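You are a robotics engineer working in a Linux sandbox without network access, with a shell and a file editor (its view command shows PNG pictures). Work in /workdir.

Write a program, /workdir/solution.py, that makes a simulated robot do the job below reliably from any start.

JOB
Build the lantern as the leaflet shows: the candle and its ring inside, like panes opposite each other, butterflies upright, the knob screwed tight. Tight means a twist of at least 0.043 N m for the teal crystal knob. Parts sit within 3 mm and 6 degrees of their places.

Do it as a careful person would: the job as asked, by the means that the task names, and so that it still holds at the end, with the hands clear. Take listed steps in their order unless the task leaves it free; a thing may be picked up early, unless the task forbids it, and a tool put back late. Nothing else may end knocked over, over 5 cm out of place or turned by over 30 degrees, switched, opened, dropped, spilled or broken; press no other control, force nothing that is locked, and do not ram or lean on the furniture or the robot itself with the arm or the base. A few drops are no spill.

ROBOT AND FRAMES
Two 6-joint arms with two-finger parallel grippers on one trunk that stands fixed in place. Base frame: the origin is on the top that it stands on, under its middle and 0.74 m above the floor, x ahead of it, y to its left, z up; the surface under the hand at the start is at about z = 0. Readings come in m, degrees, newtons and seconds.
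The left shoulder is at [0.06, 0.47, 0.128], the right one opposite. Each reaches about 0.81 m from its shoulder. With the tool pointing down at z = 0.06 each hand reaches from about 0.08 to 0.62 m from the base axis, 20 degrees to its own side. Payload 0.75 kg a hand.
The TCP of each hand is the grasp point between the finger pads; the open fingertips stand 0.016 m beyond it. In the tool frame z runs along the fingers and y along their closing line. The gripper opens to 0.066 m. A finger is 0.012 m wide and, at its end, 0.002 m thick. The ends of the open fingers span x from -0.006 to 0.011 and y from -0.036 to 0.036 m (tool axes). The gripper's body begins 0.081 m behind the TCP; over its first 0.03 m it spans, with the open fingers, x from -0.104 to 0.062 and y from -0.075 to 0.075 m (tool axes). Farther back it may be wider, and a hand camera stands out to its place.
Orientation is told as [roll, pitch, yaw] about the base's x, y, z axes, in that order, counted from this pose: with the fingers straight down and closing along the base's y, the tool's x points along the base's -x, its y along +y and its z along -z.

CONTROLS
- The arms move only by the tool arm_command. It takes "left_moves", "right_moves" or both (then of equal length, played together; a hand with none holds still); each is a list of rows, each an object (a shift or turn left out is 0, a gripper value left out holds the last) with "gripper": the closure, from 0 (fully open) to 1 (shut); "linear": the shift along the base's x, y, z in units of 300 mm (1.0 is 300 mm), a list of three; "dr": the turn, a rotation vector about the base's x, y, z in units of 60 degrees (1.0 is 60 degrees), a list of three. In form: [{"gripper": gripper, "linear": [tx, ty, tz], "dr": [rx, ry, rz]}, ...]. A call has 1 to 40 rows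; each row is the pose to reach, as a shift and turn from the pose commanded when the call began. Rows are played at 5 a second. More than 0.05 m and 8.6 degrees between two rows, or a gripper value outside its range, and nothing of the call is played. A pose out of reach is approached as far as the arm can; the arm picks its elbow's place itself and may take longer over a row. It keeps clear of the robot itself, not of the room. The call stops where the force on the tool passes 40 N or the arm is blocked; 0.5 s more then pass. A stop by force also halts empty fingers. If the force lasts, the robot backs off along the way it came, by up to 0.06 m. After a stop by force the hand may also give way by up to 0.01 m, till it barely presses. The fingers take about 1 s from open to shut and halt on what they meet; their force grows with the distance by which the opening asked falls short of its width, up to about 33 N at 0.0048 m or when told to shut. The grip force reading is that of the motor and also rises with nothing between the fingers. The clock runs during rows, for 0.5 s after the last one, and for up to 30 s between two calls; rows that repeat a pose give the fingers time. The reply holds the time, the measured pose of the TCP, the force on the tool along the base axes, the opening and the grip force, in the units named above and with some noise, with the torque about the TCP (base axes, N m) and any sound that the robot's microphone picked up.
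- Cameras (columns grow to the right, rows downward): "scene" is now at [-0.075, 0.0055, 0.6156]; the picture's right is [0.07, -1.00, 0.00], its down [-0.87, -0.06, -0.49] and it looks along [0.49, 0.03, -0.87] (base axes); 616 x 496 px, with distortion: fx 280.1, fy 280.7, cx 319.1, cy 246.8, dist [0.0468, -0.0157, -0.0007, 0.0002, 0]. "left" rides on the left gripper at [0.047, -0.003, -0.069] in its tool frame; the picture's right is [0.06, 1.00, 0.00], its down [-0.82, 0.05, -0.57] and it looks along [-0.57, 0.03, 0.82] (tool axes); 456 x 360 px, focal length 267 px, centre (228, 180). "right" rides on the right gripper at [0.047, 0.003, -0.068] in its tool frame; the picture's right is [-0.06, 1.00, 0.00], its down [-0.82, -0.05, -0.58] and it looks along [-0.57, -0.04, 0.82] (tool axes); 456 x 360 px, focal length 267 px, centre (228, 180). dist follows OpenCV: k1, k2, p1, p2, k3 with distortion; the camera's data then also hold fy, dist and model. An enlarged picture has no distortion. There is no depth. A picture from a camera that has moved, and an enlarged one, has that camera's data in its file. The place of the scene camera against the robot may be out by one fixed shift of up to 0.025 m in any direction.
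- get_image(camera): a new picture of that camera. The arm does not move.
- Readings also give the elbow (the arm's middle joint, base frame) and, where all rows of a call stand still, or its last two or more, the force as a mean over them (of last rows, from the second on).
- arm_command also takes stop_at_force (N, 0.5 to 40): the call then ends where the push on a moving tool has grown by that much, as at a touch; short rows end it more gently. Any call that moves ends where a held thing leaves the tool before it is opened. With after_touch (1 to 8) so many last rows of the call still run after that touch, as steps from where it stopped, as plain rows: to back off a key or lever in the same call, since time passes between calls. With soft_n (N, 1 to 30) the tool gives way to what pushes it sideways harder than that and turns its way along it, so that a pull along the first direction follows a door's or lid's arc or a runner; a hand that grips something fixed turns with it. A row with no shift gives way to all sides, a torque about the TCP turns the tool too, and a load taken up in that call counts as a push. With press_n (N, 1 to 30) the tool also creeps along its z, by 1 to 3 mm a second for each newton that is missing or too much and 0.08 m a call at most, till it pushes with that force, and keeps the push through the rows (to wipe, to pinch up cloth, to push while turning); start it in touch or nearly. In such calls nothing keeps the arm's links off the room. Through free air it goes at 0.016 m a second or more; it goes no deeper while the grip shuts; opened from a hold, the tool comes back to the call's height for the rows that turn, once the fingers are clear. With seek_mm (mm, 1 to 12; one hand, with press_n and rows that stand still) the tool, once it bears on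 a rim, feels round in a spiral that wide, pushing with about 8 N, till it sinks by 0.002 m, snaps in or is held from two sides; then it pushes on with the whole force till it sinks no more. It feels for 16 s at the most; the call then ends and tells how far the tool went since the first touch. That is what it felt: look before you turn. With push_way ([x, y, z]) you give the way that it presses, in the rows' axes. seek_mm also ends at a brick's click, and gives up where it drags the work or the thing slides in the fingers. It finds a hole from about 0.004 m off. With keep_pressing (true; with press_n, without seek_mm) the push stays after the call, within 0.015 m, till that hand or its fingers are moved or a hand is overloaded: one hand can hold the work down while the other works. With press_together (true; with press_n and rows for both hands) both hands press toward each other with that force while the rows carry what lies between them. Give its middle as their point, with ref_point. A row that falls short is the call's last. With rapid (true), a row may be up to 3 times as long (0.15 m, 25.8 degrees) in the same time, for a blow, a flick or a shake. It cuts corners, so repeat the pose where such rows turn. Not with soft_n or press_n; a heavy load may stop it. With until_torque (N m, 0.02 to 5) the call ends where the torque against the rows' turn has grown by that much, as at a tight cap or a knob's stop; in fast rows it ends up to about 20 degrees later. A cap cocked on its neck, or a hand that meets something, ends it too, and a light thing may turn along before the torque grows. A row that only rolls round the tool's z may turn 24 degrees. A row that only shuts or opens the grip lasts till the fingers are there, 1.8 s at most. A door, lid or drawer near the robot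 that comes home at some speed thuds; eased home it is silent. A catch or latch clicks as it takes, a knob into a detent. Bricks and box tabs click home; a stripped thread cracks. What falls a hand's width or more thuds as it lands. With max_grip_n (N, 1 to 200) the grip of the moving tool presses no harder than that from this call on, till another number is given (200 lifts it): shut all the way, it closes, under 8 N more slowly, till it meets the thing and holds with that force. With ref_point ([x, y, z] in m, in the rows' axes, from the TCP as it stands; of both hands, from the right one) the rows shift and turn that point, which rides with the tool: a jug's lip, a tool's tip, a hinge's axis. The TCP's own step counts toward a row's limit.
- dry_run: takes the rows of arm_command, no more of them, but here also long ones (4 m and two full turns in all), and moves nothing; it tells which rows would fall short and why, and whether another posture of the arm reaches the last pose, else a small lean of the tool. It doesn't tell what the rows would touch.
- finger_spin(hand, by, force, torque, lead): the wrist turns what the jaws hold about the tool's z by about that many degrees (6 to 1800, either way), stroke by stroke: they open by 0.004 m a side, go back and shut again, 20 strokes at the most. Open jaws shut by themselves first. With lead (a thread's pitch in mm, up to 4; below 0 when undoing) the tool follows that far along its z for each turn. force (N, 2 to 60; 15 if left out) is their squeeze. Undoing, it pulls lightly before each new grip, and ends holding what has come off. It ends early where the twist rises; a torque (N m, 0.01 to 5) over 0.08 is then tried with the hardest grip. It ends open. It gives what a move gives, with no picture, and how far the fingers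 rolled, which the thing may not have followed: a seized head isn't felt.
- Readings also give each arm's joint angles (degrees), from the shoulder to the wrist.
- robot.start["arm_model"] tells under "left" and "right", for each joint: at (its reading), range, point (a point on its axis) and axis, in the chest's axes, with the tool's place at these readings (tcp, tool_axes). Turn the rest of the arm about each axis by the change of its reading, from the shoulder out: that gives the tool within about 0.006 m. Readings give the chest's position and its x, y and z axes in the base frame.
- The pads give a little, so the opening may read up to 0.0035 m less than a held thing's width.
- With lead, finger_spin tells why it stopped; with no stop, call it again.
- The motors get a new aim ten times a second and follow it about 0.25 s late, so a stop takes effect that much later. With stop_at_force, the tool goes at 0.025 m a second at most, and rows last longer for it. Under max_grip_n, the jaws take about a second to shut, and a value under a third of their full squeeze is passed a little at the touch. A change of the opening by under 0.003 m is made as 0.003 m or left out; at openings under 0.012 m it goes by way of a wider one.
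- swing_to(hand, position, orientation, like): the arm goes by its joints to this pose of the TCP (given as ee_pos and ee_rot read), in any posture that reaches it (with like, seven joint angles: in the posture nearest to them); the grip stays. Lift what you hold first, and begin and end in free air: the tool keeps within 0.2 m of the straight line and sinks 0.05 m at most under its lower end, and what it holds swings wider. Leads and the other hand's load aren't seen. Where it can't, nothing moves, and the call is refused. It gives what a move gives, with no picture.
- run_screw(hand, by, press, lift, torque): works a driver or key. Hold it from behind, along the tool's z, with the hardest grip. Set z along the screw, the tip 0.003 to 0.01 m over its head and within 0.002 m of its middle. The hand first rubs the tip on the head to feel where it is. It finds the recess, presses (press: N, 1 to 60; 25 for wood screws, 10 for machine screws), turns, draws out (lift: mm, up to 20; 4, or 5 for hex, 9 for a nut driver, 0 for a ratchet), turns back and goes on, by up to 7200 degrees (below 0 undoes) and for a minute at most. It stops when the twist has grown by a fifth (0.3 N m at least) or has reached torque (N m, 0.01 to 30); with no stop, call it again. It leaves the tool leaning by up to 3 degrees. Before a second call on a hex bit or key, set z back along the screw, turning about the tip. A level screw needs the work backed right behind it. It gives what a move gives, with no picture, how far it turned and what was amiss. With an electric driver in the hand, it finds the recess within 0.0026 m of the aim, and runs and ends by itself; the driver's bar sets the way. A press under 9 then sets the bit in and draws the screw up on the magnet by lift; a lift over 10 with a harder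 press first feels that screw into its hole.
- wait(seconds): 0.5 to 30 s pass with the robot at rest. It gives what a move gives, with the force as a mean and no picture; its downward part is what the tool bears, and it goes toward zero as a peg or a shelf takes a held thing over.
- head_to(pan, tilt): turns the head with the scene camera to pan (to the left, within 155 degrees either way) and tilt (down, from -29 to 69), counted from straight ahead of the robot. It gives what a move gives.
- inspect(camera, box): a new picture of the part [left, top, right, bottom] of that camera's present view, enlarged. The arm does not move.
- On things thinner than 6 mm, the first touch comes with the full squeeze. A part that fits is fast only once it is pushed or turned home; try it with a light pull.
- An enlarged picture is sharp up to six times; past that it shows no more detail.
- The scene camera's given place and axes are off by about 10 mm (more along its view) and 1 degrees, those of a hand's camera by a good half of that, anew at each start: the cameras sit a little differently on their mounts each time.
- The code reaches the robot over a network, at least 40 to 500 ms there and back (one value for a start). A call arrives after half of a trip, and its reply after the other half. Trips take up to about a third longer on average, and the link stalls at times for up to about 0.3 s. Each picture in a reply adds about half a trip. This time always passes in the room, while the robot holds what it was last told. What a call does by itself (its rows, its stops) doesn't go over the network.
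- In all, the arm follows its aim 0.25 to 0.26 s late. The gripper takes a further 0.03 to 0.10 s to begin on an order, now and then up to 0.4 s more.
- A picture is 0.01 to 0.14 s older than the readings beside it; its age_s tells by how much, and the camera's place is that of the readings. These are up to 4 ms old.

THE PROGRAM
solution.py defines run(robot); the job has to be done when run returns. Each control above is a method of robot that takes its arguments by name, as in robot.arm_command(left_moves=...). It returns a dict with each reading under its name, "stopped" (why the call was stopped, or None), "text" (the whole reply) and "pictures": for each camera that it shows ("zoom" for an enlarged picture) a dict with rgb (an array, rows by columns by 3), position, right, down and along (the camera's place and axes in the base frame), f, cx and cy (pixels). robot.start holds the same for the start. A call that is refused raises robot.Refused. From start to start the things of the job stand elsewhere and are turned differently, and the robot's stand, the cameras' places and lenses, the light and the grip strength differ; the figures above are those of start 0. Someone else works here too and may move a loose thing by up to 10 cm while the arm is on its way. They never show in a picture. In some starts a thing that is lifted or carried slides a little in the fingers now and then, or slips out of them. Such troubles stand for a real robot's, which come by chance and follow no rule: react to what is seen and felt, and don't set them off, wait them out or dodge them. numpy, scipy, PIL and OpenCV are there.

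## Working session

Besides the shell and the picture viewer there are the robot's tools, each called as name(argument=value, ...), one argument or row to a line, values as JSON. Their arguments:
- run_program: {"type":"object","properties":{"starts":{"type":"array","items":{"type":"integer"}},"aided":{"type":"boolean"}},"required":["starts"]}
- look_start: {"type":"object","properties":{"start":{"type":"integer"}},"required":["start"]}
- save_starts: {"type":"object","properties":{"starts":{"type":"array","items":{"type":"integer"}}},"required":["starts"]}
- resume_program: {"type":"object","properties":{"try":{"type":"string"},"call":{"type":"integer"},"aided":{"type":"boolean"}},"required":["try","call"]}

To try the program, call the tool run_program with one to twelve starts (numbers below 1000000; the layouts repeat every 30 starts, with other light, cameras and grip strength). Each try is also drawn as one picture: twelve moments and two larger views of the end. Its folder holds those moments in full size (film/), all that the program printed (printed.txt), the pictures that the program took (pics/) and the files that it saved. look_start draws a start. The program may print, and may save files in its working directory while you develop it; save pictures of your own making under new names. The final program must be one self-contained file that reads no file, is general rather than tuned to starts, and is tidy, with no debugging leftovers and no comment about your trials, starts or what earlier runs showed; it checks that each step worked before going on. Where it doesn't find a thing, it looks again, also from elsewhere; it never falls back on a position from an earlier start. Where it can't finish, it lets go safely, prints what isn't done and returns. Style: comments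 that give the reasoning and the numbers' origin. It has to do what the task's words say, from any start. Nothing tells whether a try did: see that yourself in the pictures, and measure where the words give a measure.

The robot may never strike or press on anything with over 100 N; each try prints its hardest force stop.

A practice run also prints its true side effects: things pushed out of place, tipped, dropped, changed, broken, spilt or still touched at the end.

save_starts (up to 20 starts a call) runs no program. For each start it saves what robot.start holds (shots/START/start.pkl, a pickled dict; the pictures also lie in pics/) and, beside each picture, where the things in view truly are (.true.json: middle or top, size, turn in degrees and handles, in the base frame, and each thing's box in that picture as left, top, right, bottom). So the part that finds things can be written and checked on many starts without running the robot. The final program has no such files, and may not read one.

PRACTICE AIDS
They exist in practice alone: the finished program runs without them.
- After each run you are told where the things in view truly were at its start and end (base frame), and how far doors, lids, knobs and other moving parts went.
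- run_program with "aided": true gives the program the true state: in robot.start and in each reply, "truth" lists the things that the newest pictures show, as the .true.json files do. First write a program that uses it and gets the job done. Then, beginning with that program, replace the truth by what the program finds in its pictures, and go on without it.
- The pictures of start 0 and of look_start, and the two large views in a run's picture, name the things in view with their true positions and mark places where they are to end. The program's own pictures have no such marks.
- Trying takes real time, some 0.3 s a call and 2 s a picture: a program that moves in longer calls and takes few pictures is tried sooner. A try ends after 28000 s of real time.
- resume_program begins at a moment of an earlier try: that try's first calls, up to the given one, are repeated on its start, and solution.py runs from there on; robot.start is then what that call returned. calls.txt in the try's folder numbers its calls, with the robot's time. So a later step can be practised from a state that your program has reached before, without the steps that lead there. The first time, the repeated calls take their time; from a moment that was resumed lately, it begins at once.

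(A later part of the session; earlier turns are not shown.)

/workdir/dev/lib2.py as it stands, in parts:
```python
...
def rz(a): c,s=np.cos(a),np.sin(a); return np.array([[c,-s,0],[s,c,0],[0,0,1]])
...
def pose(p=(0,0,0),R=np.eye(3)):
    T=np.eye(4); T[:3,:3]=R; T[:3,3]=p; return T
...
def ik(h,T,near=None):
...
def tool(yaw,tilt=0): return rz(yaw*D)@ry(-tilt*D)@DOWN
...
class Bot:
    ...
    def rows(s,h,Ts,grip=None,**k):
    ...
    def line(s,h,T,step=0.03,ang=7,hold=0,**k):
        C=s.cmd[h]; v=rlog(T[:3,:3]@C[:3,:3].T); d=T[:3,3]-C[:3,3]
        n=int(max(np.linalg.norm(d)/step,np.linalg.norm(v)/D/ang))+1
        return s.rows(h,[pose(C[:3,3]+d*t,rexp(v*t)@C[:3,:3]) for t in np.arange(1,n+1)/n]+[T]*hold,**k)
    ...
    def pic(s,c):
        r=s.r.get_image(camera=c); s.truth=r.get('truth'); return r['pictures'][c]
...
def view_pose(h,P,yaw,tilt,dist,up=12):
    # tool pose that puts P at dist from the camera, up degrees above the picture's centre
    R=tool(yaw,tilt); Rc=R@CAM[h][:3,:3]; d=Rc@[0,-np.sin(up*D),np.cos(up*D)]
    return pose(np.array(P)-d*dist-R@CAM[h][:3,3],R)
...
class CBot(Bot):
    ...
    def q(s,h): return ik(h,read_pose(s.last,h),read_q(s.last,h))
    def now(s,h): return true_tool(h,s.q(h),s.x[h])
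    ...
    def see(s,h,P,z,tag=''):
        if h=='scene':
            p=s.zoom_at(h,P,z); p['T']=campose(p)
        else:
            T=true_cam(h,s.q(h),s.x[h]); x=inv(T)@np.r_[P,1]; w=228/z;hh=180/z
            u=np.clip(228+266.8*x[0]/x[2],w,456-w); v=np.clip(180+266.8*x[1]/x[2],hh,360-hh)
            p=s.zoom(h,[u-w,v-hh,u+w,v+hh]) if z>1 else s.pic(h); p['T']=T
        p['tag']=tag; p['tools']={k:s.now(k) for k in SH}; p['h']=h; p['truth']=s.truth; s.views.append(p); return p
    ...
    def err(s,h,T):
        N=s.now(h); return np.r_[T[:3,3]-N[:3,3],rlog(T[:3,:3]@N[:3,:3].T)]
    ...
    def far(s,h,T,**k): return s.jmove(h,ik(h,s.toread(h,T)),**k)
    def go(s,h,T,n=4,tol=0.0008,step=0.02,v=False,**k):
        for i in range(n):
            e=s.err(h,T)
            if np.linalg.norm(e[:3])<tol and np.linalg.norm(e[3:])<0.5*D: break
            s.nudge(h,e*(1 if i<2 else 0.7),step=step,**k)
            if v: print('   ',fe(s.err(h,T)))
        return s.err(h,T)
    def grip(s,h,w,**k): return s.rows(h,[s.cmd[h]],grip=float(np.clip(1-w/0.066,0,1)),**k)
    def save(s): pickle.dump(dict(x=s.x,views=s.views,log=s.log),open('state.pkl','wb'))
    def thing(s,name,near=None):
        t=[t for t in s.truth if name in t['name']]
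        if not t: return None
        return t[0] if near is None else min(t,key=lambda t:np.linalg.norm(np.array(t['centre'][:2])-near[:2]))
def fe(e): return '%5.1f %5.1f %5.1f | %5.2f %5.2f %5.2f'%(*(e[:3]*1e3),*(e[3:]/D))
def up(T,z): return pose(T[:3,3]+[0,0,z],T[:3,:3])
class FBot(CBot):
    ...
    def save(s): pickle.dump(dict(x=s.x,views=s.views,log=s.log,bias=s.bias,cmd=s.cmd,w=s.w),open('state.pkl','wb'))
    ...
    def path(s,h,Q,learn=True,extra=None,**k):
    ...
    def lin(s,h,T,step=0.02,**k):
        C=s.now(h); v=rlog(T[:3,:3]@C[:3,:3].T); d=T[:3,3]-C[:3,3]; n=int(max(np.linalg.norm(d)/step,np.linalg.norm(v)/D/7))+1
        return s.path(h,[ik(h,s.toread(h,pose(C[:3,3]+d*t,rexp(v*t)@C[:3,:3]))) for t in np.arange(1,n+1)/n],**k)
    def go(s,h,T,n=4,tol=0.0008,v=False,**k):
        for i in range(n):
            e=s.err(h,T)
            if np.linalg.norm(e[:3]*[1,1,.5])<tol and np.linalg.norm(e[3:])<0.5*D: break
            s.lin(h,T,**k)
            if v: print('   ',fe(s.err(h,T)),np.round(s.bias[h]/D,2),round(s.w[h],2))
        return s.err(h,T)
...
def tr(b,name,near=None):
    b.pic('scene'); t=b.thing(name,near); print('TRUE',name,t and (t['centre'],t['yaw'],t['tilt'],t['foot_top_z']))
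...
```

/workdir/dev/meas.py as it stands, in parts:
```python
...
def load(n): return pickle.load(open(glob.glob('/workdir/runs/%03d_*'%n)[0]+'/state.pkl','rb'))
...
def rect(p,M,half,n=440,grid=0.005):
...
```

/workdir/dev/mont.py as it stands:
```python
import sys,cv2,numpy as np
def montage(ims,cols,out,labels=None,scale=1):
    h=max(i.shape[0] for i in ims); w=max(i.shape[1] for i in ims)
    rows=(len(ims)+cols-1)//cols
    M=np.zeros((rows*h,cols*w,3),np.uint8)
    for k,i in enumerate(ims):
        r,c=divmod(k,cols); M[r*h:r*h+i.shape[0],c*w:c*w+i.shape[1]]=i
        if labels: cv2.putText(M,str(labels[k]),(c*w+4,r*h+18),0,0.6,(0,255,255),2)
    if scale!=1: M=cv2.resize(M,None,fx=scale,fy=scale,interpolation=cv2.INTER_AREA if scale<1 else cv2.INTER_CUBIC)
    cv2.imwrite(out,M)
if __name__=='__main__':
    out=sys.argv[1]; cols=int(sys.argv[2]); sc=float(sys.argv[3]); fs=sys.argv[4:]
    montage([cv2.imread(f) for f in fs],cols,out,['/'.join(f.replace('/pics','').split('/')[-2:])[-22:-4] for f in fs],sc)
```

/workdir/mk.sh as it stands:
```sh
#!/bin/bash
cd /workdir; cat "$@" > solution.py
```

View /workdir/view/m1.png

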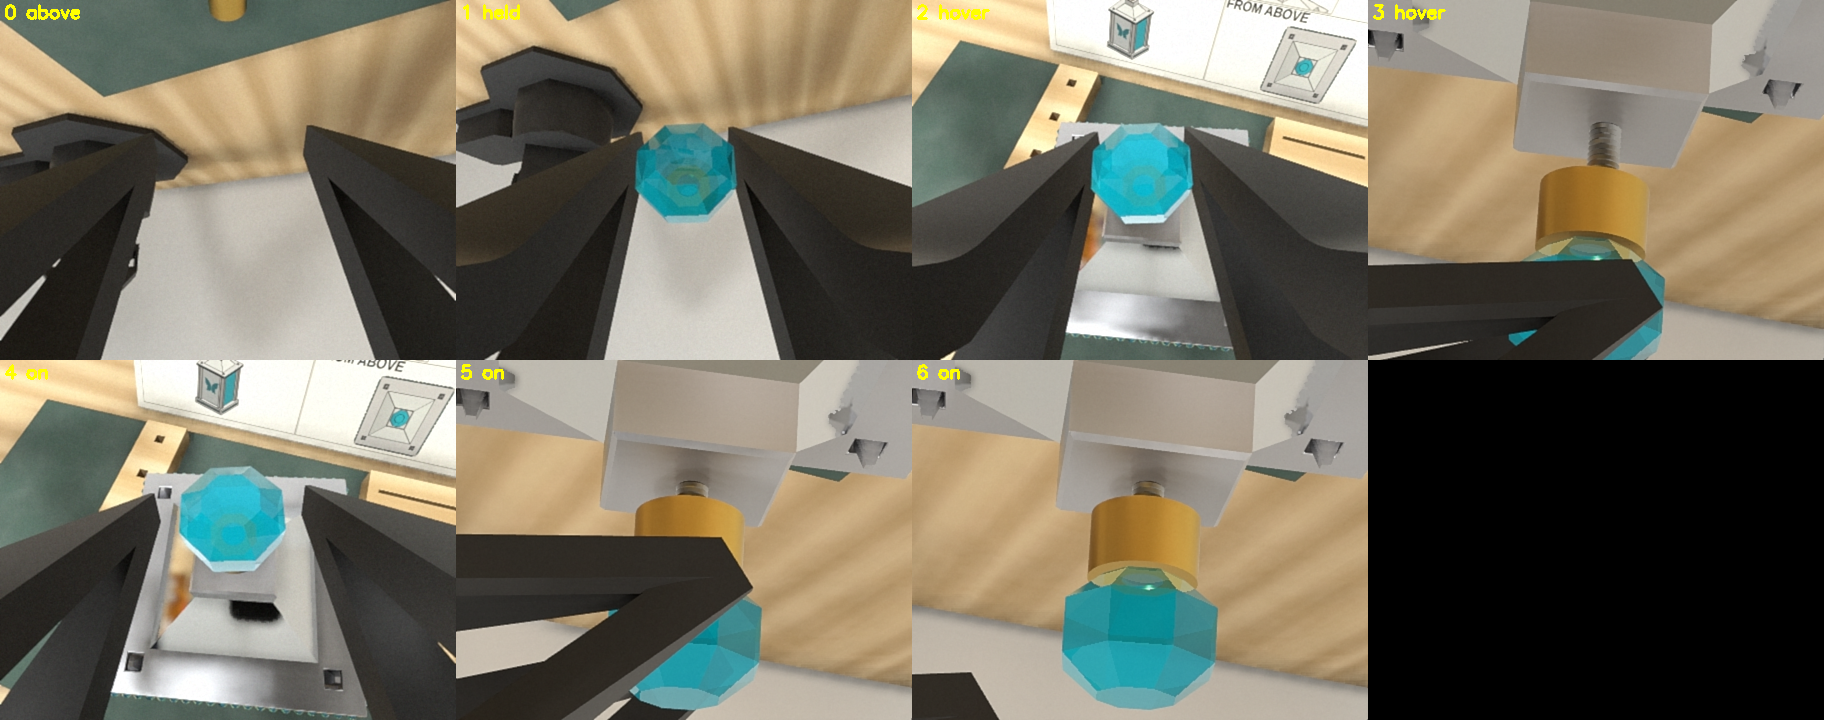

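resume_program(
  try="021_start22",
  call=687,
  aided=true,
)

```text
start 22: the program ran to its end; ended at 877 s after 34 calls; force stops 0; side effects: ln knob is still touched; picture: runs/022_start22/film.png
truly, at the start (base frame, m): lantern base middle [0.323, -0.035, 0.021], turned -90.0 degrees; cream votive candle middle [0.231, 0.196, 0.045], turned -7.0 degrees; gold candle ring middle [0.217, 0.022, 0.014], turned 137.0 degrees; lantern post middle [0.301, 0.09, 0.082], turned -90.0 degrees; butterfly pane middle [0.299, -0.19, 0.066], turned -90.0 degrees; lantern post middle [0.349, 0.09, 0.082], turned -90.0 degrees; teal pane middle [0.395, -0.19, 0.066], turned -90.0 degrees; lantern post middle [0.397, 0.09, 0.082], turned -90.0 degrees; butterfly pane middle [0.347, -0.19, 0.066], turned -90.0 degrees; lantern post middle [0.445, 0.09, 0.082], turned -90.0 degrees; teal pane middle [0.443, -0.19, 0.066], turned -90.0 degrees; lantern roof middle [0.42, 0.203, 0.033], turned -90.0 degrees; teal crystal knob middle [0.306, -0.286, 0.022], turned -107.0 degrees; post rack middle [0.373, 0.09, 0.019], turned -90.0 degrees; green project board middle [0.323, -0.035, 0.004], turned -90.0 degrees; pane rack middle [0.373, -0.19, 0.02], turned -90.0 degrees
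truly, at the end (base frame, m): lantern base middle [0.298, -0.051, 0.021], turned -76.0 degrees; lantern post middle [0.245, -0.019, 0.079], turned -166.0 degrees; lantern post middle [0.266, -0.105, 0.079], turned -166.0 degrees; teal pane middle [0.288, -0.008, 0.08], turned -166.0 degrees; lantern post middle [0.352, -0.084, 0.079], turned -166.0 degrees; butterfly pane middle [0.256, -0.063, 0.08], turned -76.0 degrees; teal pane middle [0.309, -0.095, 0.08], turned -166.0 degrees; lantern roof middle [0.299, -0.051, 0.159], turned -166.0 degrees; teal crystal knob middle [0.299, -0.051, 0.196], turned 47.0 degrees; green project board middle [0.323, -0.035, 0.004], turned -90.0 degrees; pane rack middle [0.372, -0.19, 0.02], turned -90.0 degrees; post rack middle [0.373, 0.09, 0.019], turned -90.0 degrees; leaflet middle [0.601, -0.054, 0.133], turned -90.0 degrees
  0.3  -0.3  -1.3 | -0.09  0.18  0.01
STOP the arm has no room for the strokes
49.52106809616089
['time_s: 785.6', 'right_ee_pos: [0.3005, -0.0557, 0.1946]', 'right_ee_rot: [-1.1, -1.2, -85.3]', 'right_contact_force: [-3.1, -4.6, -0.1]', 'right_moment: [-0.06, -0.06, 0.05]', 'right_opening: 0.0234', 'right_finger_force: 13.2', 'right_joint angles: [59.8, 26.1, 0.0, 59.4, 0.2, 96.0, 145.0]', 'fingers rolled: 113.0', 'strokes: 5', 'stopped: the arm has no room for the strokes']
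TRUE knob ([0.299, -0.051, 0.197], 89.0, 0, [0.18, 0.214])
TRUE roof ([0.299, -0.051, 0.159], -166.0, 0, [0.134, 0.184])
STOP the arm has no room for the strokes
35.08606719970703
['time_s: 812.5', 'right_ee_pos: [0.3009, -0.0571, 0.1946]', 'right_ee_rot: [-0.8, -1.9, -115.8]', 'right_contact_force: [2.3, 4.0, 3.4]', 'right_moment: [-0.35, 0.08, -0.01]', 'right_opening: 0.0238', 'right_finger_force: 13.0', 'right_joint angles: [59.4, 26.2, 0.0, 59.4, 0.7, 96.4, 175.3]', 'fingers rolled: 3.0', 'strokes: 3', 'stopped: the arm has no room for the strokes']
TRUE knob ([0.299, -0.052, 0.197], 89.0, 0, [0.18, 0.214])
TRUE roof ([0.3, -0.052, 0.159], -166.0, 0, [0.134, 0.184])
STOP the arm has no room for the strokes
42.8770866394043
['time_s: 839.1', 'right_ee_pos: [0.3025, -0.0575, 0.1926]', 'right_ee_rot: [-1.8, -1.8, -116.2]', 'right_contact_force: [3.1, 6.4, 5.3]', 'right_moment: [-0.37, 0.09, -0.04]', 'right_opening: 0.0228', 'right_finger_force: 12.7', 'right_joint angles: [58.8, 26.2, 0.0, 59.8, 1.7, 95.9, 175.2]', 'fingers rolled: 3.0', 'strokes: 3', 'stopped: the arm has no room for the strokes']
TRUE knob ([0.301, -0.052, 0.197], 88.0, 0, [0.18, 0.214])
TRUE roof ([0.301, -0.052, 0.159], -166.0, 0, [0.134, 0.184])
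STOP the arm has no room for the strokes
58.22467803955078
['time_s: 876.0', 'right_ee_pos: [0.3002, -0.0597, 0.192]', 'right_ee_rot: [-3.1, -1.5, -96.6]', 'right_contact_force: [1.5, 3.5, 1.0]', 'right_moment: [-0.1, 0.03, 0.01]', 'right_opening: 0.0221', 'right_finger_force: 16.0', 'right_joint angles: [58.7, 26.1, 0.0, 60.2, 2.2, 96.4, 155.5]', 'fingers rolled: 41.0', 'strokes: 3', 'stopped: the arm has no room for the strokes']
TRUE knob ([0.299, -0.051, 0.196], 47.0, 0, [0.179, 0.214])
TRUE roof ([0.299, -0.051, 0.159], -166.0, 0, [0.134, 0.184])
```

```bash
cd /workdir && cat > exp/e12.py <<'E'
def run(robot):
  b=FBot(robot,21); h='right'; o='left'
  def show(r):
    print('  ',r['right_moment'],r['right_opening'],r['right_finger_force'],r['right_joint angles'][-1],[l for l in r['text'].split('\n') if not l.startswith(('left','chest','right','hardest','stops','time'))])
  try:
    G=pose([0.2978,-0.0512,0.211],tool(19+180,0))
    b.lin(h,up(b.now(h),0.03)); b.far(h,up(G,0.04)); b.go(h,up(G,0.025)); b.go(h,up(G,0.005))
    for i in range(6):
        print(fe(b.go(h,G))); t=time.time()
        show(b.grip(h,0,max_grip_n=10))
        C=b.cmd[h]
        r=b.rows(h,[C@pose([0,0,0.0012*k/18],rz(15*k*D)) for k in range(1,10)],until_torque=0.08); show(r)
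        if not r['stopped']: r=b.rows(h,[C@pose([0,0,0.0012*k/18],rz(15*k*D)) for k in range(10,19)],until_torque=0.08); show(r)
        print(time.time()-t,fe(b.err(h,G)))
        b.grip(h,0.045); tr(b,'knob'); k=b.thing('knob'); tr(b,'roof'); tr(b,'base'); b.see(o,[0.2978,-0.0512,0.184],5,'on')
        G=pose([k['centre'][0],k['centre'][1],k['centre'][2]+0.014],tool(175+(k['yaw']-175)%45,0))
        N=b.now(h); b.path(h,[np.r_[b.q(h)[:5],0]],learn=False)
  finally: b.save()
E
./mk.sh dev/lib2.py exp/e12.py
```

```text
(no output)
```

resume_program(
  try="021_start22",
  call=687,
  aided=true,
)

```text
start 22: the program ran to its end; ended at 859 s after 83 calls; force stops 0; side effects: none; picture: runs/023_start22/film.png
truly, at the start (base frame, m): lantern base middle [0.323, -0.035, 0.021], turned -90.0 degrees; cream votive candle middle [0.231, 0.196, 0.045], turned -7.0 degrees; gold candle ring middle [0.217, 0.022, 0.014], turned 137.0 degrees; lantern post middle [0.301, 0.09, 0.082], turned -90.0 degrees; butterfly pane middle [0.299, -0.19, 0.066], turned -90.0 degrees; lantern post middle [0.349, 0.09, 0.082], turned -90.0 degrees; teal pane middle [0.395, -0.19, 0.066], turned -90.0 degrees; lantern post middle [0.397, 0.09, 0.082], turned -90.0 degrees; butterfly pane middle [0.347, -0.19, 0.066], turned -90.0 degrees; lantern post middle [0.445, 0.09, 0.082], turned -90.0 degrees; teal pane middle [0.443, -0.19, 0.066], turned -90.0 degrees; lantern roof middle [0.42, 0.203, 0.033], turned -90.0 degrees; teal crystal knob middle [0.306, -0.286, 0.022], turned -107.0 degrees; post rack middle [0.373, 0.09, 0.019], turned -90.0 degrees; green project board middle [0.323, -0.035, 0.004], turned -90.0 degrees; pane rack middle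 [0.373, -0.19, 0.02], turned -90.0 degrees
truly, at the end (base frame, m): lantern base middle [0.298, -0.051, 0.021], turned -76.0 degrees; lantern post middle [0.245, -0.019, 0.079], turned -166.0 degrees; lantern post middle [0.266, -0.104, 0.079], turned -167.0 degrees; teal pane middle [0.288, -0.008, 0.08], turned -166.0 degrees; lantern post middle [0.352, -0.083, 0.079], turned -167.0 degrees; butterfly pane middle [0.255, -0.061, 0.08], turned -76.0 degrees; lantern post middle [0.33, 0.003, 0.079], turned -166.0 degrees; teal pane middle [0.309, -0.094, 0.08], turned -166.0 degrees; lantern roof middle [0.297, -0.05, 0.159], turned -166.0 degrees; teal crystal knob middle [0.297, -0.05, 0.192], turned 29.0 degrees; green project board middle [0.323, -0.035, 0.004], turned -90.0 degrees; post rack middle [0.373, 0.09, 0.019], turned -90.0 degrees; pane rack middle [0.372, -0.19, 0.02], turned -90.0 degrees; leaflet middle [0.601, -0.054, 0.133], turned -90.0 degrees
 -0.1  -0.7  -4.1 | -0.32 -0.10  0.02
   [0.04, -0.09, -0.03] 0.0264 10.1 -135.9 []
   [0.25, -0.03, 0.0] 0.0264 9.2 -1.4 []
   [0.19, -0.19, 0.06] 0.0264 10.0 133.6 []
19.281073093414307  -0.5   0.8  -4.7 |  0.89  1.67 -90.69
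TRUE knob ([0.298, -0.051, 0.196], -69.0, 0, [0.179, 0.213])
TRUE roof ([0.298, -0.051, 0.159], -166.0, 0, [0.134, 0.184])
TRUE base ([0.298, -0.051, 0.021], -76.0, 0, [0.008, 0.034])
  0.3   0.0  -0.0 | -0.00  0.03 -0.19
   [-0.38, 0.09, -0.02] 0.0264 8.9 -138.0 []
   [-0.12, 0.18, 0.04] 0.0264 9.1 -3.2 []
   [0.17, -0.18, 0.02] 0.0264 8.3 131.9 []
15.89091420173645  -0.3  -0.4   3.0 |  1.47  1.16 -90.60
TRUE knob ([0.299, -0.051, 0.195], 22.0, 0, [0.178, 0.212])
TRUE roof ([0.299, -0.051, 0.159], -166.0, 0, [0.134, 0.184])
TRUE base ([0.298, -0.051, 0.021], -76.0, 0, [0.008, 0.034])
  0.6  -0.4  -0.3 | -0.14 -0.10 -0.28
   [-0.24, 0.12, -0.03] 0.0264 9.2 -139.3 []
   [-0.26, 0.22, 0.06] 0.0264 8.6 -4.8 []
   [0.16, -0.23, 0.01] 0.0264 8.6 130.4 []
13.984643459320068   1.9   1.9  -3.0 |  0.99  1.19 -90.99
TRUE knob ([0.298, -0.051, 0.195], 114.0, 0, [0.178, 0.212])
TRUE roof ([0.298, -0.051, 0.159], -166.0, 0, [0.134, 0.184])
TRUE base ([0.298, -0.051, 0.021], -76.0, 0, [0.008, 0.034])
 -0.2  -0.5  -1.0 | -0.09  0.15 -0.09
   [-0.27, -0.01, 0.01] 0.0264 9.6 -140.9 []
   [-0.27, 0.09, 0.04] 0.0264 9.2 -6.7 []
   [-0.23, 0.02, 0.03] 0.0264 8.8 128.7 []
13.930197954177856   0.7   0.6  -9.2 |  0.85  2.26 -90.79
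TRUE knob ([0.299, -0.051, 0.194], -154.0, 0, [0.177, 0.211])
TRUE roof ([0.299, -0.051, 0.159], -166.0, 0, [0.134, 0.184])
TRUE base ([0.298, -0.051, 0.021], -76.0, 0, [0.008, 0.034])
  1.0  -0.3   1.2 |  0.13 -0.05  0.11
   [-0.4, 0.07, -0.01] 0.0264 8.8 -142.8 []
   [-0.3, 0.27, 0.02] 0.0264 9.4 -8.8 []
   [0.21, -0.04, 0.03] 0.0264 8.7 126.5 []
13.244447708129883  -0.8   0.6   2.6 |  1.41  0.76 -90.80
TRUE knob ([0.298, -0.051, 0.193], -62.0, 0, [0.176, 0.21])
TRUE roof ([0.298, -0.051, 0.159], -166.0, 0, [0.134, 0.184])
TRUE base ([0.298, -0.051, 0.021], -76.0, 0, [0.008, 0.034])
  0.2  -0.4   0.5 | -0.06  0.00  0.02
   [-0.36, 0.11, -0.03] 0.0264 8.1 -145.3 []
   [-0.31, 0.08, 0.02] 0.0264 9.2 -10.7 []
   [0.07, -0.14, 0.02] 0.0264 9.1 124.6 []
13.69472336769104   0.3  -0.1   1.5 |  1.20  1.15 -91.00
TRUE knob ([0.297, -0.05, 0.192], 29.0, 0, [0.175, 0.209])
TRUE roof ([0.297, -0.05, 0.159], -166.0, 0, [0.134, 0.184])
TRUE base ([0.298, -0.051, 0.021], -76.0, 0, [0.008, 0.034])
```

```bash
cd /workdir && tail -1 runs/023_start22/calls.txt; cat > exp/e13.py <<'E'
def run(robot):
  b=FBot(robot,23); h='right'; o='left'
  def show(r):
    print('  ',r['right_moment'],r['right_opening'],r['right_finger_force'],r['right_joint angles'][-1],[l for l in r['text'].split('\n') if not l.startswith(('left','chest','right','hardest','stops','time'))])
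  try:
    G=pose([0.2975,-0.0505,0.206],tool(29+180,0))
    for i in range(6):
        print(fe(b.go(h,G))); t=time.time()
        show(b.grip(h,0,max_grip_n=10))
        C=b.cmd[h]
        r=b.rows(h,[C@pose([0,0,0.0008*k/18],rz(15*k*D)) for k in range(1,10)],until_torque=0.08); show(r)
        if not r['stopped']: r=b.rows(h,[C@pose([0,0,0.0008*k/18],rz(15*k*D)) for k in range(10,19)],until_torque=0.08); show(r)
        tr(b,'roof')
        b.grip(h,0.045); tr(b,'knob'); k=b.thing('knob'); tr(b,'roof'); tr(b,'base'); b.see(o,[0.2978,-0.0512,0.184],5,'on')
        if r['stopped'] or abs(b.thing('roof')['yaw']+166)>3: break
        G=pose([k['centre'][0],k['centre'][1],k['centre'][2]+0.014],tool(175+(k['yaw']-175)%45,0))
        N=b.now(h); b.path(h,[np.r_[b.q(h)[:5],0]],learn=False)
  finally: b.save()
E
./mk.sh dev/lib2.py exp/e13.py
```

```text
770 859.3 s arm_command
```

resume_program(
  try="023_start22",
  call=770,
  aided=true,
)

```text
start 22: the program ran to its end; ended at 905 s after 31 calls; force stops 0; side effects: none; picture: runs/024_start22/film.png
truly, at the start (base frame, m): lantern base middle [0.323, -0.035, 0.021], turned -90.0 degrees; cream votive candle middle [0.231, 0.196, 0.045], turned -7.0 degrees; gold candle ring middle [0.217, 0.022, 0.014], turned 137.0 degrees; lantern post middle [0.301, 0.09, 0.082], turned -90.0 degrees; butterfly pane middle [0.299, -0.19, 0.066], turned -90.0 degrees; lantern post middle [0.349, 0.09, 0.082], turned -90.0 degrees; teal pane middle [0.395, -0.19, 0.066], turned -90.0 degrees; lantern post middle [0.397, 0.09, 0.082], turned -90.0 degrees; butterfly pane middle [0.347, -0.19, 0.066], turned -90.0 degrees; lantern post middle [0.445, 0.09, 0.082], turned -90.0 degrees; teal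 pane middle [0.443, -0.19, 0.066], turned -90.0 degrees; lantern roof middle [0.42, 0.203, 0.033], turned -90.0 degrees; teal crystal knob middle [0.306, -0.286, 0.022], turned -107.0 degrees; post rack middle [0.373, 0.09, 0.019], turned -90.0 degrees; green project board middle [0.323, -0.035, 0.004], turned -90.0 degrees; pane rack middle [0.373, -0.19, 0.02], turned -90.0 degrees
truly, at the end (base frame, m): lantern base middle [0.298, -0.051, 0.021], turned -76.0 degrees; lantern post middle [0.245, -0.019, 0.079], turned -166.0 degrees; lantern post middle [0.266, -0.104, 0.079], turned -168.0 degrees; teal pane middle [0.287, -0.008, 0.08], turned -166.0 degrees; lantern post middle [0.351, -0.083, 0.079], turned -167.0 degrees; butterfly pane middle [0.255, -0.061, 0.08], turned -76.0 degrees; lantern post middle [0.33, 0.002, 0.079], turned -166.0 degrees; teal pane middle [0.308, -0.094, 0.08], turned -166.0 degrees; lantern roof middle [0.298, -0.05, 0.159], turned -166.0 degrees; teal crystal knob middle [0.298, -0.05, 0.191], turned -160.0 degrees; green project board middle [0.323, -0.035, 0.004], turned -90.0 degrees; pane rack middle [0.372, -0.19, 0.02], turned -90.0 degrees; post rack middle [0.373, 0.09, 0.019], turned -90.0 degrees; leaflet middle [0.601, -0.054, 0.133], turned -90.0 degrees
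  0.3   0.4  -0.0 |  0.13  0.10  0.11
   [-0.39, 0.07, -0.02] 0.0264 8.7 -146.0 []
   [-0.37, 0.16, 0.05] 0.0264 9.2 -11.9 []
   [0.25, 0.03, 0.07] 0.0264 9.2 123.6 []
TRUE roof ([0.298, -0.051, 0.159], -166.0, 0, [0.134, 0.184])
TRUE knob ([0.298, -0.051, 0.192], 120.0, 0, [0.175, 0.209])
TRUE roof ([0.298, -0.051, 0.159], -166.0, 0, [0.134, 0.184])
TRUE base ([0.298, -0.051, 0.021], -76.0, 0, [0.008, 0.034])
 -0.3  -0.3   0.4 |  0.10 -0.00  0.11
   [-0.37, 0.11, -0.02] 0.0264 9.1 -147.2 []
   [-0.38, 0.11, 0.0] 0.0264 8.9 -13.2 []
   [0.27, -0.05, 0.11] 0.0264 8.9 122.4 []
TRUE roof ([0.299, -0.051, 0.159], -168.0, 1, [0.134, 0.185])
TRUE knob ([0.298, -0.051, 0.191], -147.0, 0, [0.174, 0.208])
TRUE roof ([0.298, -0.051, 0.159], -167.0, 0, [0.134, 0.184])
TRUE base ([0.298, -0.051, 0.021], -76.0, 0, [0.008, 0.034])
 -0.3   0.3  -0.8 |  0.11 -0.06 -0.09
   [-0.35, 0.08, 0.02] 0.0264 9.3 -150.3 []
STOP stopped in row 3 (right hand): the torque grew by the amount asked; the commanded pose is now the measured one
   [-0.23, 0.27, -0.08] 0.0274 8.2 -128.3 ['stopped in row 3 (right hand): the torque grew by the amount asked; the commanded pose is now the measured one']
TRUE roof ([0.297, -0.05, 0.159], -165.0, 0, [0.133, 0.184])
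TRUE knob ([0.298, -0.05, 0.191], -160.0, 0, [0.174, 0.208])
TRUE roof ([0.298, -0.05, 0.159], -166.0, 0, [0.134, 0.184])
TRUE base ([0.298, -0.051, 0.021], -76.0, 0, [0.008, 0.034])
```

```bash
cd /workdir && tail -1 runs/024_start22/calls.txt; cat > exp/e14.py <<'E'
def run(robot):
  b=FBot(robot,24); h='right'; o='left'
  def show(r,a):
    snd=[l for l in r['text'].split('\n') if not l.startswith(('left','chest','right','hardest','stops','time'))]
    m=np.mean([robot.wait(seconds=0.5)['right_moment'][2] for i in range(4)]+[r['right_moment'][2]])
    b.pic('scene'); k,ro,ba=b.thing('knob'),b.thing('roof'),b.thing('base')
    print(a,'%.3f'%m,r['right_opening'],r['right_finger_force'],r['right_joint angles'][-1],k['yaw'],ro['yaw'],ro['tilt'],ro['foot_top_z'][0],ba['yaw'],snd)
  try:
    G=pose([0.2978,-0.0505,0.205],tool(110,0))
    print(fe(b.go(h,G))); show(b.grip(h,0,max_grip_n=10),0); C=b.cmd[h]
    for a in [-4,-8,-12,-20,-30,-45,-60,-50,-40,-30]+list(range(-24,50,4)):
        show(b.line(h,C@pose(R=rz(a*D))),a)
    show(b.grip(h,0.045),0)
  finally: b.save()
E
./mk.sh dev/lib2.py exp/e14.py
```

```text
801 905.0 s inspect
```

resume_program(
  try="024_start22",
  call=801,
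  aided=true,
)

```text
start 22: the program ran to its end; ended at 1083 s after 190 calls; force stops 0; side effects: none; picture: runs/025_start22/film.png
truly, at the start (base frame, m): lantern base middle [0.323, -0.035, 0.021], turned -90.0 degrees; cream votive candle middle [0.231, 0.196, 0.045], turned -7.0 degrees; gold candle ring middle [0.217, 0.022, 0.014], turned 137.0 degrees; lantern post middle [0.301, 0.09, 0.082], turned -90.0 degrees; butterfly pane middle [0.299, -0.19, 0.066], turned -90.0 degrees; lantern post middle [0.349, 0.09, 0.082], turned -90.0 degrees; teal pane middle [0.395, -0.19, 0.066], turned -90.0 degrees; lantern post middle [0.397, 0.09, 0.082], turned -90.0 degrees; butterfly pane middle [0.347, -0.19, 0.066], turned -90.0 degrees; lantern post middle [0.445, 0.09, 0.082], turned -90.0 degrees; teal pane middle [0.443, -0.19, 0.066], turned -90.0 degrees; lantern roof middle [0.42, 0.203, 0.033], turned -90.0 degrees; teal crystal knob middle [0.306, -0.286, 0.022], turned -107.0 degrees; post rack middle [0.373, 0.09, 0.019], turned -90.0 degrees; green project board middle [0.323, -0.035, 0.004], turned -90.0 degrees; pane rack middle [0.373, -0.19, 0.02], turned -90.0 degrees
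truly, at the end (base frame, m): lantern base middle [0.298, -0.05, 0.021], turned -76.0 degrees; lantern post middle [0.245, -0.018, 0.079], turned -166.0 degrees; lantern post middle [0.266, -0.104, 0.079], turned -166.0 degrees; teal pane middle [0.287, -0.008, 0.08], turned -166.0 degrees; lantern post middle [0.352, -0.083, 0.079], turned -167.0 degrees; butterfly pane middle [0.255, -0.061, 0.08], turned -76.0 degrees; lantern post middle [0.331, 0.003, 0.079], turned -166.0 degrees; teal pane middle [0.309, -0.093, 0.08], turned -166.0 degrees; lantern roof middle [0.299, -0.05, 0.159], turned -166.0 degrees; teal crystal knob middle [0.299, -0.05, 0.191], turned -160.0 degrees; green project board middle [0.323, -0.034, 0.004], turned -90.0 degrees; pane rack middle [0.372, -0.19, 0.02], turned -90.0 degrees; post rack middle [0.373, 0.091, 0.019], turned -90.0 degrees; leaflet middle [0.601, -0.054, 0.133], turned -90.0 degrees
 -0.8   0.2   0.6 |  0.20 -0.03 -0.07
0 0.022 0.0264 8.5 -47.0 -160.0 -166.0 0 0.134 -76.0 []
-4 -0.112 0.0264 9.0 -50.1 -157.0 -164.0 0 0.134 -76.0 []
-8 -0.106 0.0264 8.8 -54.1 -153.0 -164.0 0 0.133 -76.0 []
-12 -0.116 0.0264 8.9 -58.4 -149.0 -164.0 0 0.133 -76.0 []
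-20 -0.104 0.0264 9.0 -66.4 -141.0 -164.0 0 0.134 -76.0 []
-30 -0.056 0.0264 9.1 -76.6 -131.0 -164.0 0 0.134 -76.0 []
-45 -0.064 0.0264 9.0 -91.7 -116.0 -165.0 0 0.134 -76.0 []
-60 -0.048 0.0264 9.2 -106.5 -101.0 -165.0 0 0.134 -76.0 []
-50 0.026 0.0264 8.9 -97.6 -110.0 -165.0 0 0.134 -76.0 []
-40 0.056 0.0264 9.2 -87.5 -120.0 -166.0 0 0.134 -76.0 []
-30 0.040 0.0264 9.0 -77.4 -130.0 -166.0 0 0.134 -76.0 []
-24 0.050 0.0264 9.5 -71.1 -136.0 -167.0 0 0.134 -76.0 []
-20 0.080 0.0264 9.5 -67.3 -140.0 -168.0 0 0.134 -76.0 []
-16 0.062 0.0264 9.1 -63.3 -144.0 -168.0 0 0.134 -76.0 []
-12 0.084 0.0264 9.3 -59.5 -148.0 -168.0 1 0.134 -76.0 []
-8 0.076 0.0264 9.2 -55.5 -152.0 -169.0 1 0.134 -76.0 []
-4 0.090 0.0264 8.9 -51.4 -156.0 -169.0 0 0.134 -76.0 []
0 0.104 0.0264 9.2 -47.6 -160.0 -169.0 0 0.134 -76.0 []
4 0.106 0.0264 9.2 -43.4 -164.0 -169.0 0 0.134 -76.0 []
8 0.246 0.0267 9.6 -40.1 -164.0 -169.0 0 0.134 -76.0 []
12 0.268 0.0271 11.0 -35.9 -164.0 -169.0 0 0.134 -76.0 []
16 0.292 0.0274 12.0 -32.3 -164.0 -169.0 0 0.134 -76.0 []
20 0.234 0.0277 10.1 -28.0 -164.0 -169.0 0 0.134 -76.0 []
24 0.236 0.0281 10.1 -24.0 -164.0 -169.0 0 0.134 -76.0 []
28 0.100 0.0277 9.3 -19.3 -164.0 -169.0 0 0.134 -76.0 []
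32 0.144 0.0271 8.3 -15.5 -164.0 -169.0 0 0.134 -76.0 []
36 0.126 0.0264 8.7 -11.3 -163.0 -169.0 0 0.134 -76.0 []
40 0.122 0.0261 7.5 -7.6 -163.0 -169.0 0 0.134 -76.0 []
44 0.092 0.0261 6.7 -3.6 -163.0 -169.0 0 0.134 -76.0 []
48 0.144 0.0257 9.8 0.3 -163.0 -169.0 0 0.134 -76.0 []
0 0.026 0.0449 0.1 0.6 -160.0 -166.0 0 0.134 -76.0 []
```

```bash
cd /workdir
cat > exp/e15.py <<'E'
def run(robot):
  b=FBot(robot,20); h='right'; o='left'
  try:
    P=np.array([0.25,0.17,0.2])
    b.far(o,pose(P,tool(-16)),grip=1-0.04/0.066)
    T=view_pose(h,P+[0,0,0.09],74,55,0.27,up=14); print(ik(h,T)/D); b.far(h,T,grip=0)
    for y in (74,44,14,-16,-46,-76,-106):
        b.far(o,pose(P,tool(y))); b.see(h,P+[0,0,0.09],1.4,'g%d'%y)
    for w in (0.066,0.03,0):
        b.grip(h,w); b.see(h,P,1,'own')
  finally: b.save()
E
./mk.sh dev/lib2.py exp/e15.py; cat > /tmp/r1.py <<'E'
import sys; sys.path.insert(0,'/workdir/dev')
from lib2 import *
P=np.array([0.25,0.17,0.2]);h='right'
T=view_pose(h,P+[0,0,0.09],74,55,0.27,up=14); print(ik(h,T)/D,T)
print(ik('left',pose(P,tool(74)))/D)
E
python /tmp/r1.py
```

```text
[73.5078 -5.9312 88.9522  0.6028 41.9816 -0.7304] [[-0.1581 -0.9613  0.2258  0.1977]
 [-0.5514  0.2756  0.7874 -0.0001]
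 [-0.8192  0.     -0.5736  0.3544]
 [ 0.      0.      0.      1.    ]]
[ -57.6526   -0.5838   96.0909    0.       84.4928 -131.6526]
```

resume_program(
  try="020_start22",
  call=635,
  aided=true,
)

```text
start 22: the program ran to its end; ended at 702 s after 22 calls; force stops 0; side effects: none; picture: runs/026_start22/film.png
truly, at the start (base frame, m): lantern base middle [0.323, -0.035, 0.021], turned -90.0 degrees; cream votive candle middle [0.231, 0.196, 0.045], turned -7.0 degrees; gold candle ring middle [0.217, 0.022, 0.014], turned 137.0 degrees; lantern post middle [0.301, 0.09, 0.082], turned -90.0 degrees; butterfly pane middle [0.299, -0.19, 0.066], turned -90.0 degrees; lantern post middle [0.349, 0.09, 0.082], turned -90.0 degrees; teal pane middle [0.395, -0.19, 0.066], turned -90.0 degrees; lantern post middle [0.397, 0.09, 0.082], turned -90.0 degrees; butterfly pane middle [0.347, -0.19, 0.066], turned -90.0 degrees; lantern post middle [0.445, 0.09, 0.082], turned -90.0 degrees; teal pane middle [0.443, -0.19, 0.066], turned -90.0 degrees; lantern roof middle [0.42, 0.203, 0.033], turned -90.0 degrees; teal crystal knob middle [0.306, -0.286, 0.022], turned -107.0 degrees; post rack middle [0.373, 0.09, 0.019], turned -90.0 degrees; green project board middle [0.323, -0.035, 0.004], turned -90.0 degrees; pane rack middle [0.373, -0.19, 0.02], turned -90.0 degrees
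truly, at the end (base frame, m): lantern base middle [0.298, -0.051, 0.021], turned -76.0 degrees; lantern post middle [0.244, -0.019, 0.079], turned -165.0 degrees; lantern post middle [0.266, -0.105, 0.079], turned -166.0 degrees; teal pane middle [0.288, -0.008, 0.08], turned -165.0 degrees; lantern post middle [0.352, -0.083, 0.079], turned -166.0 degrees; butterfly pane middle [0.256, -0.062, 0.08], turned -75.0 degrees; teal pane middle [0.309, -0.095, 0.08], turned -166.0 degrees; lantern roof middle [0.298, -0.051, 0.159], turned -166.0 degrees; teal crystal knob middle [0.306, -0.286, 0.022], turned -108.0 degrees; post rack middle [0.373, 0.09, 0.019], turned -90.0 degrees; green project board middle [0.323, -0.035, 0.004], turned -90.0 degrees; pane rack middle [0.371, -0.19, 0.02], turned -90.0 degrees; leaflet middle [0.601, -0.054, 0.133], turned -90.0 degrees
[73.5078 -5.9312 88.9522  0.6028 41.9816 -0.7304]
```

```bash
cd /workdir && cat > /tmp/r2.py <<'E'
import sys; sys.path.insert(0,'/workdir/dev')
from meas import *
V=load(26)['views']
def g(im): return (255*(im/255.)**0.6).astype(np.uint8)
ims=[]
for i,ax in ((0,'y'),(3,'x'),(6,'y')):
    p=V[i]; T=p['tools']['left']; p['rgb']=g(p['rgb'])
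    R=np.array([[0,1,0],[0,0,-1],[-1,0,0]]).T if ax=='y' else np.array([[1,0,0],[0,0,-1],[0,1,0]]).T
    ims.append(rect(p,T@pose([0,0,-0.1],R),0.13,600,0.02))
ims+=[cv2.resize(V[i]['rgb'][...,::-1],(600,474)) for i in (7,8,9)]
montage(ims,3,'view/m1.png')
E
python /tmp/r2.py
```

```text
(no output)
```

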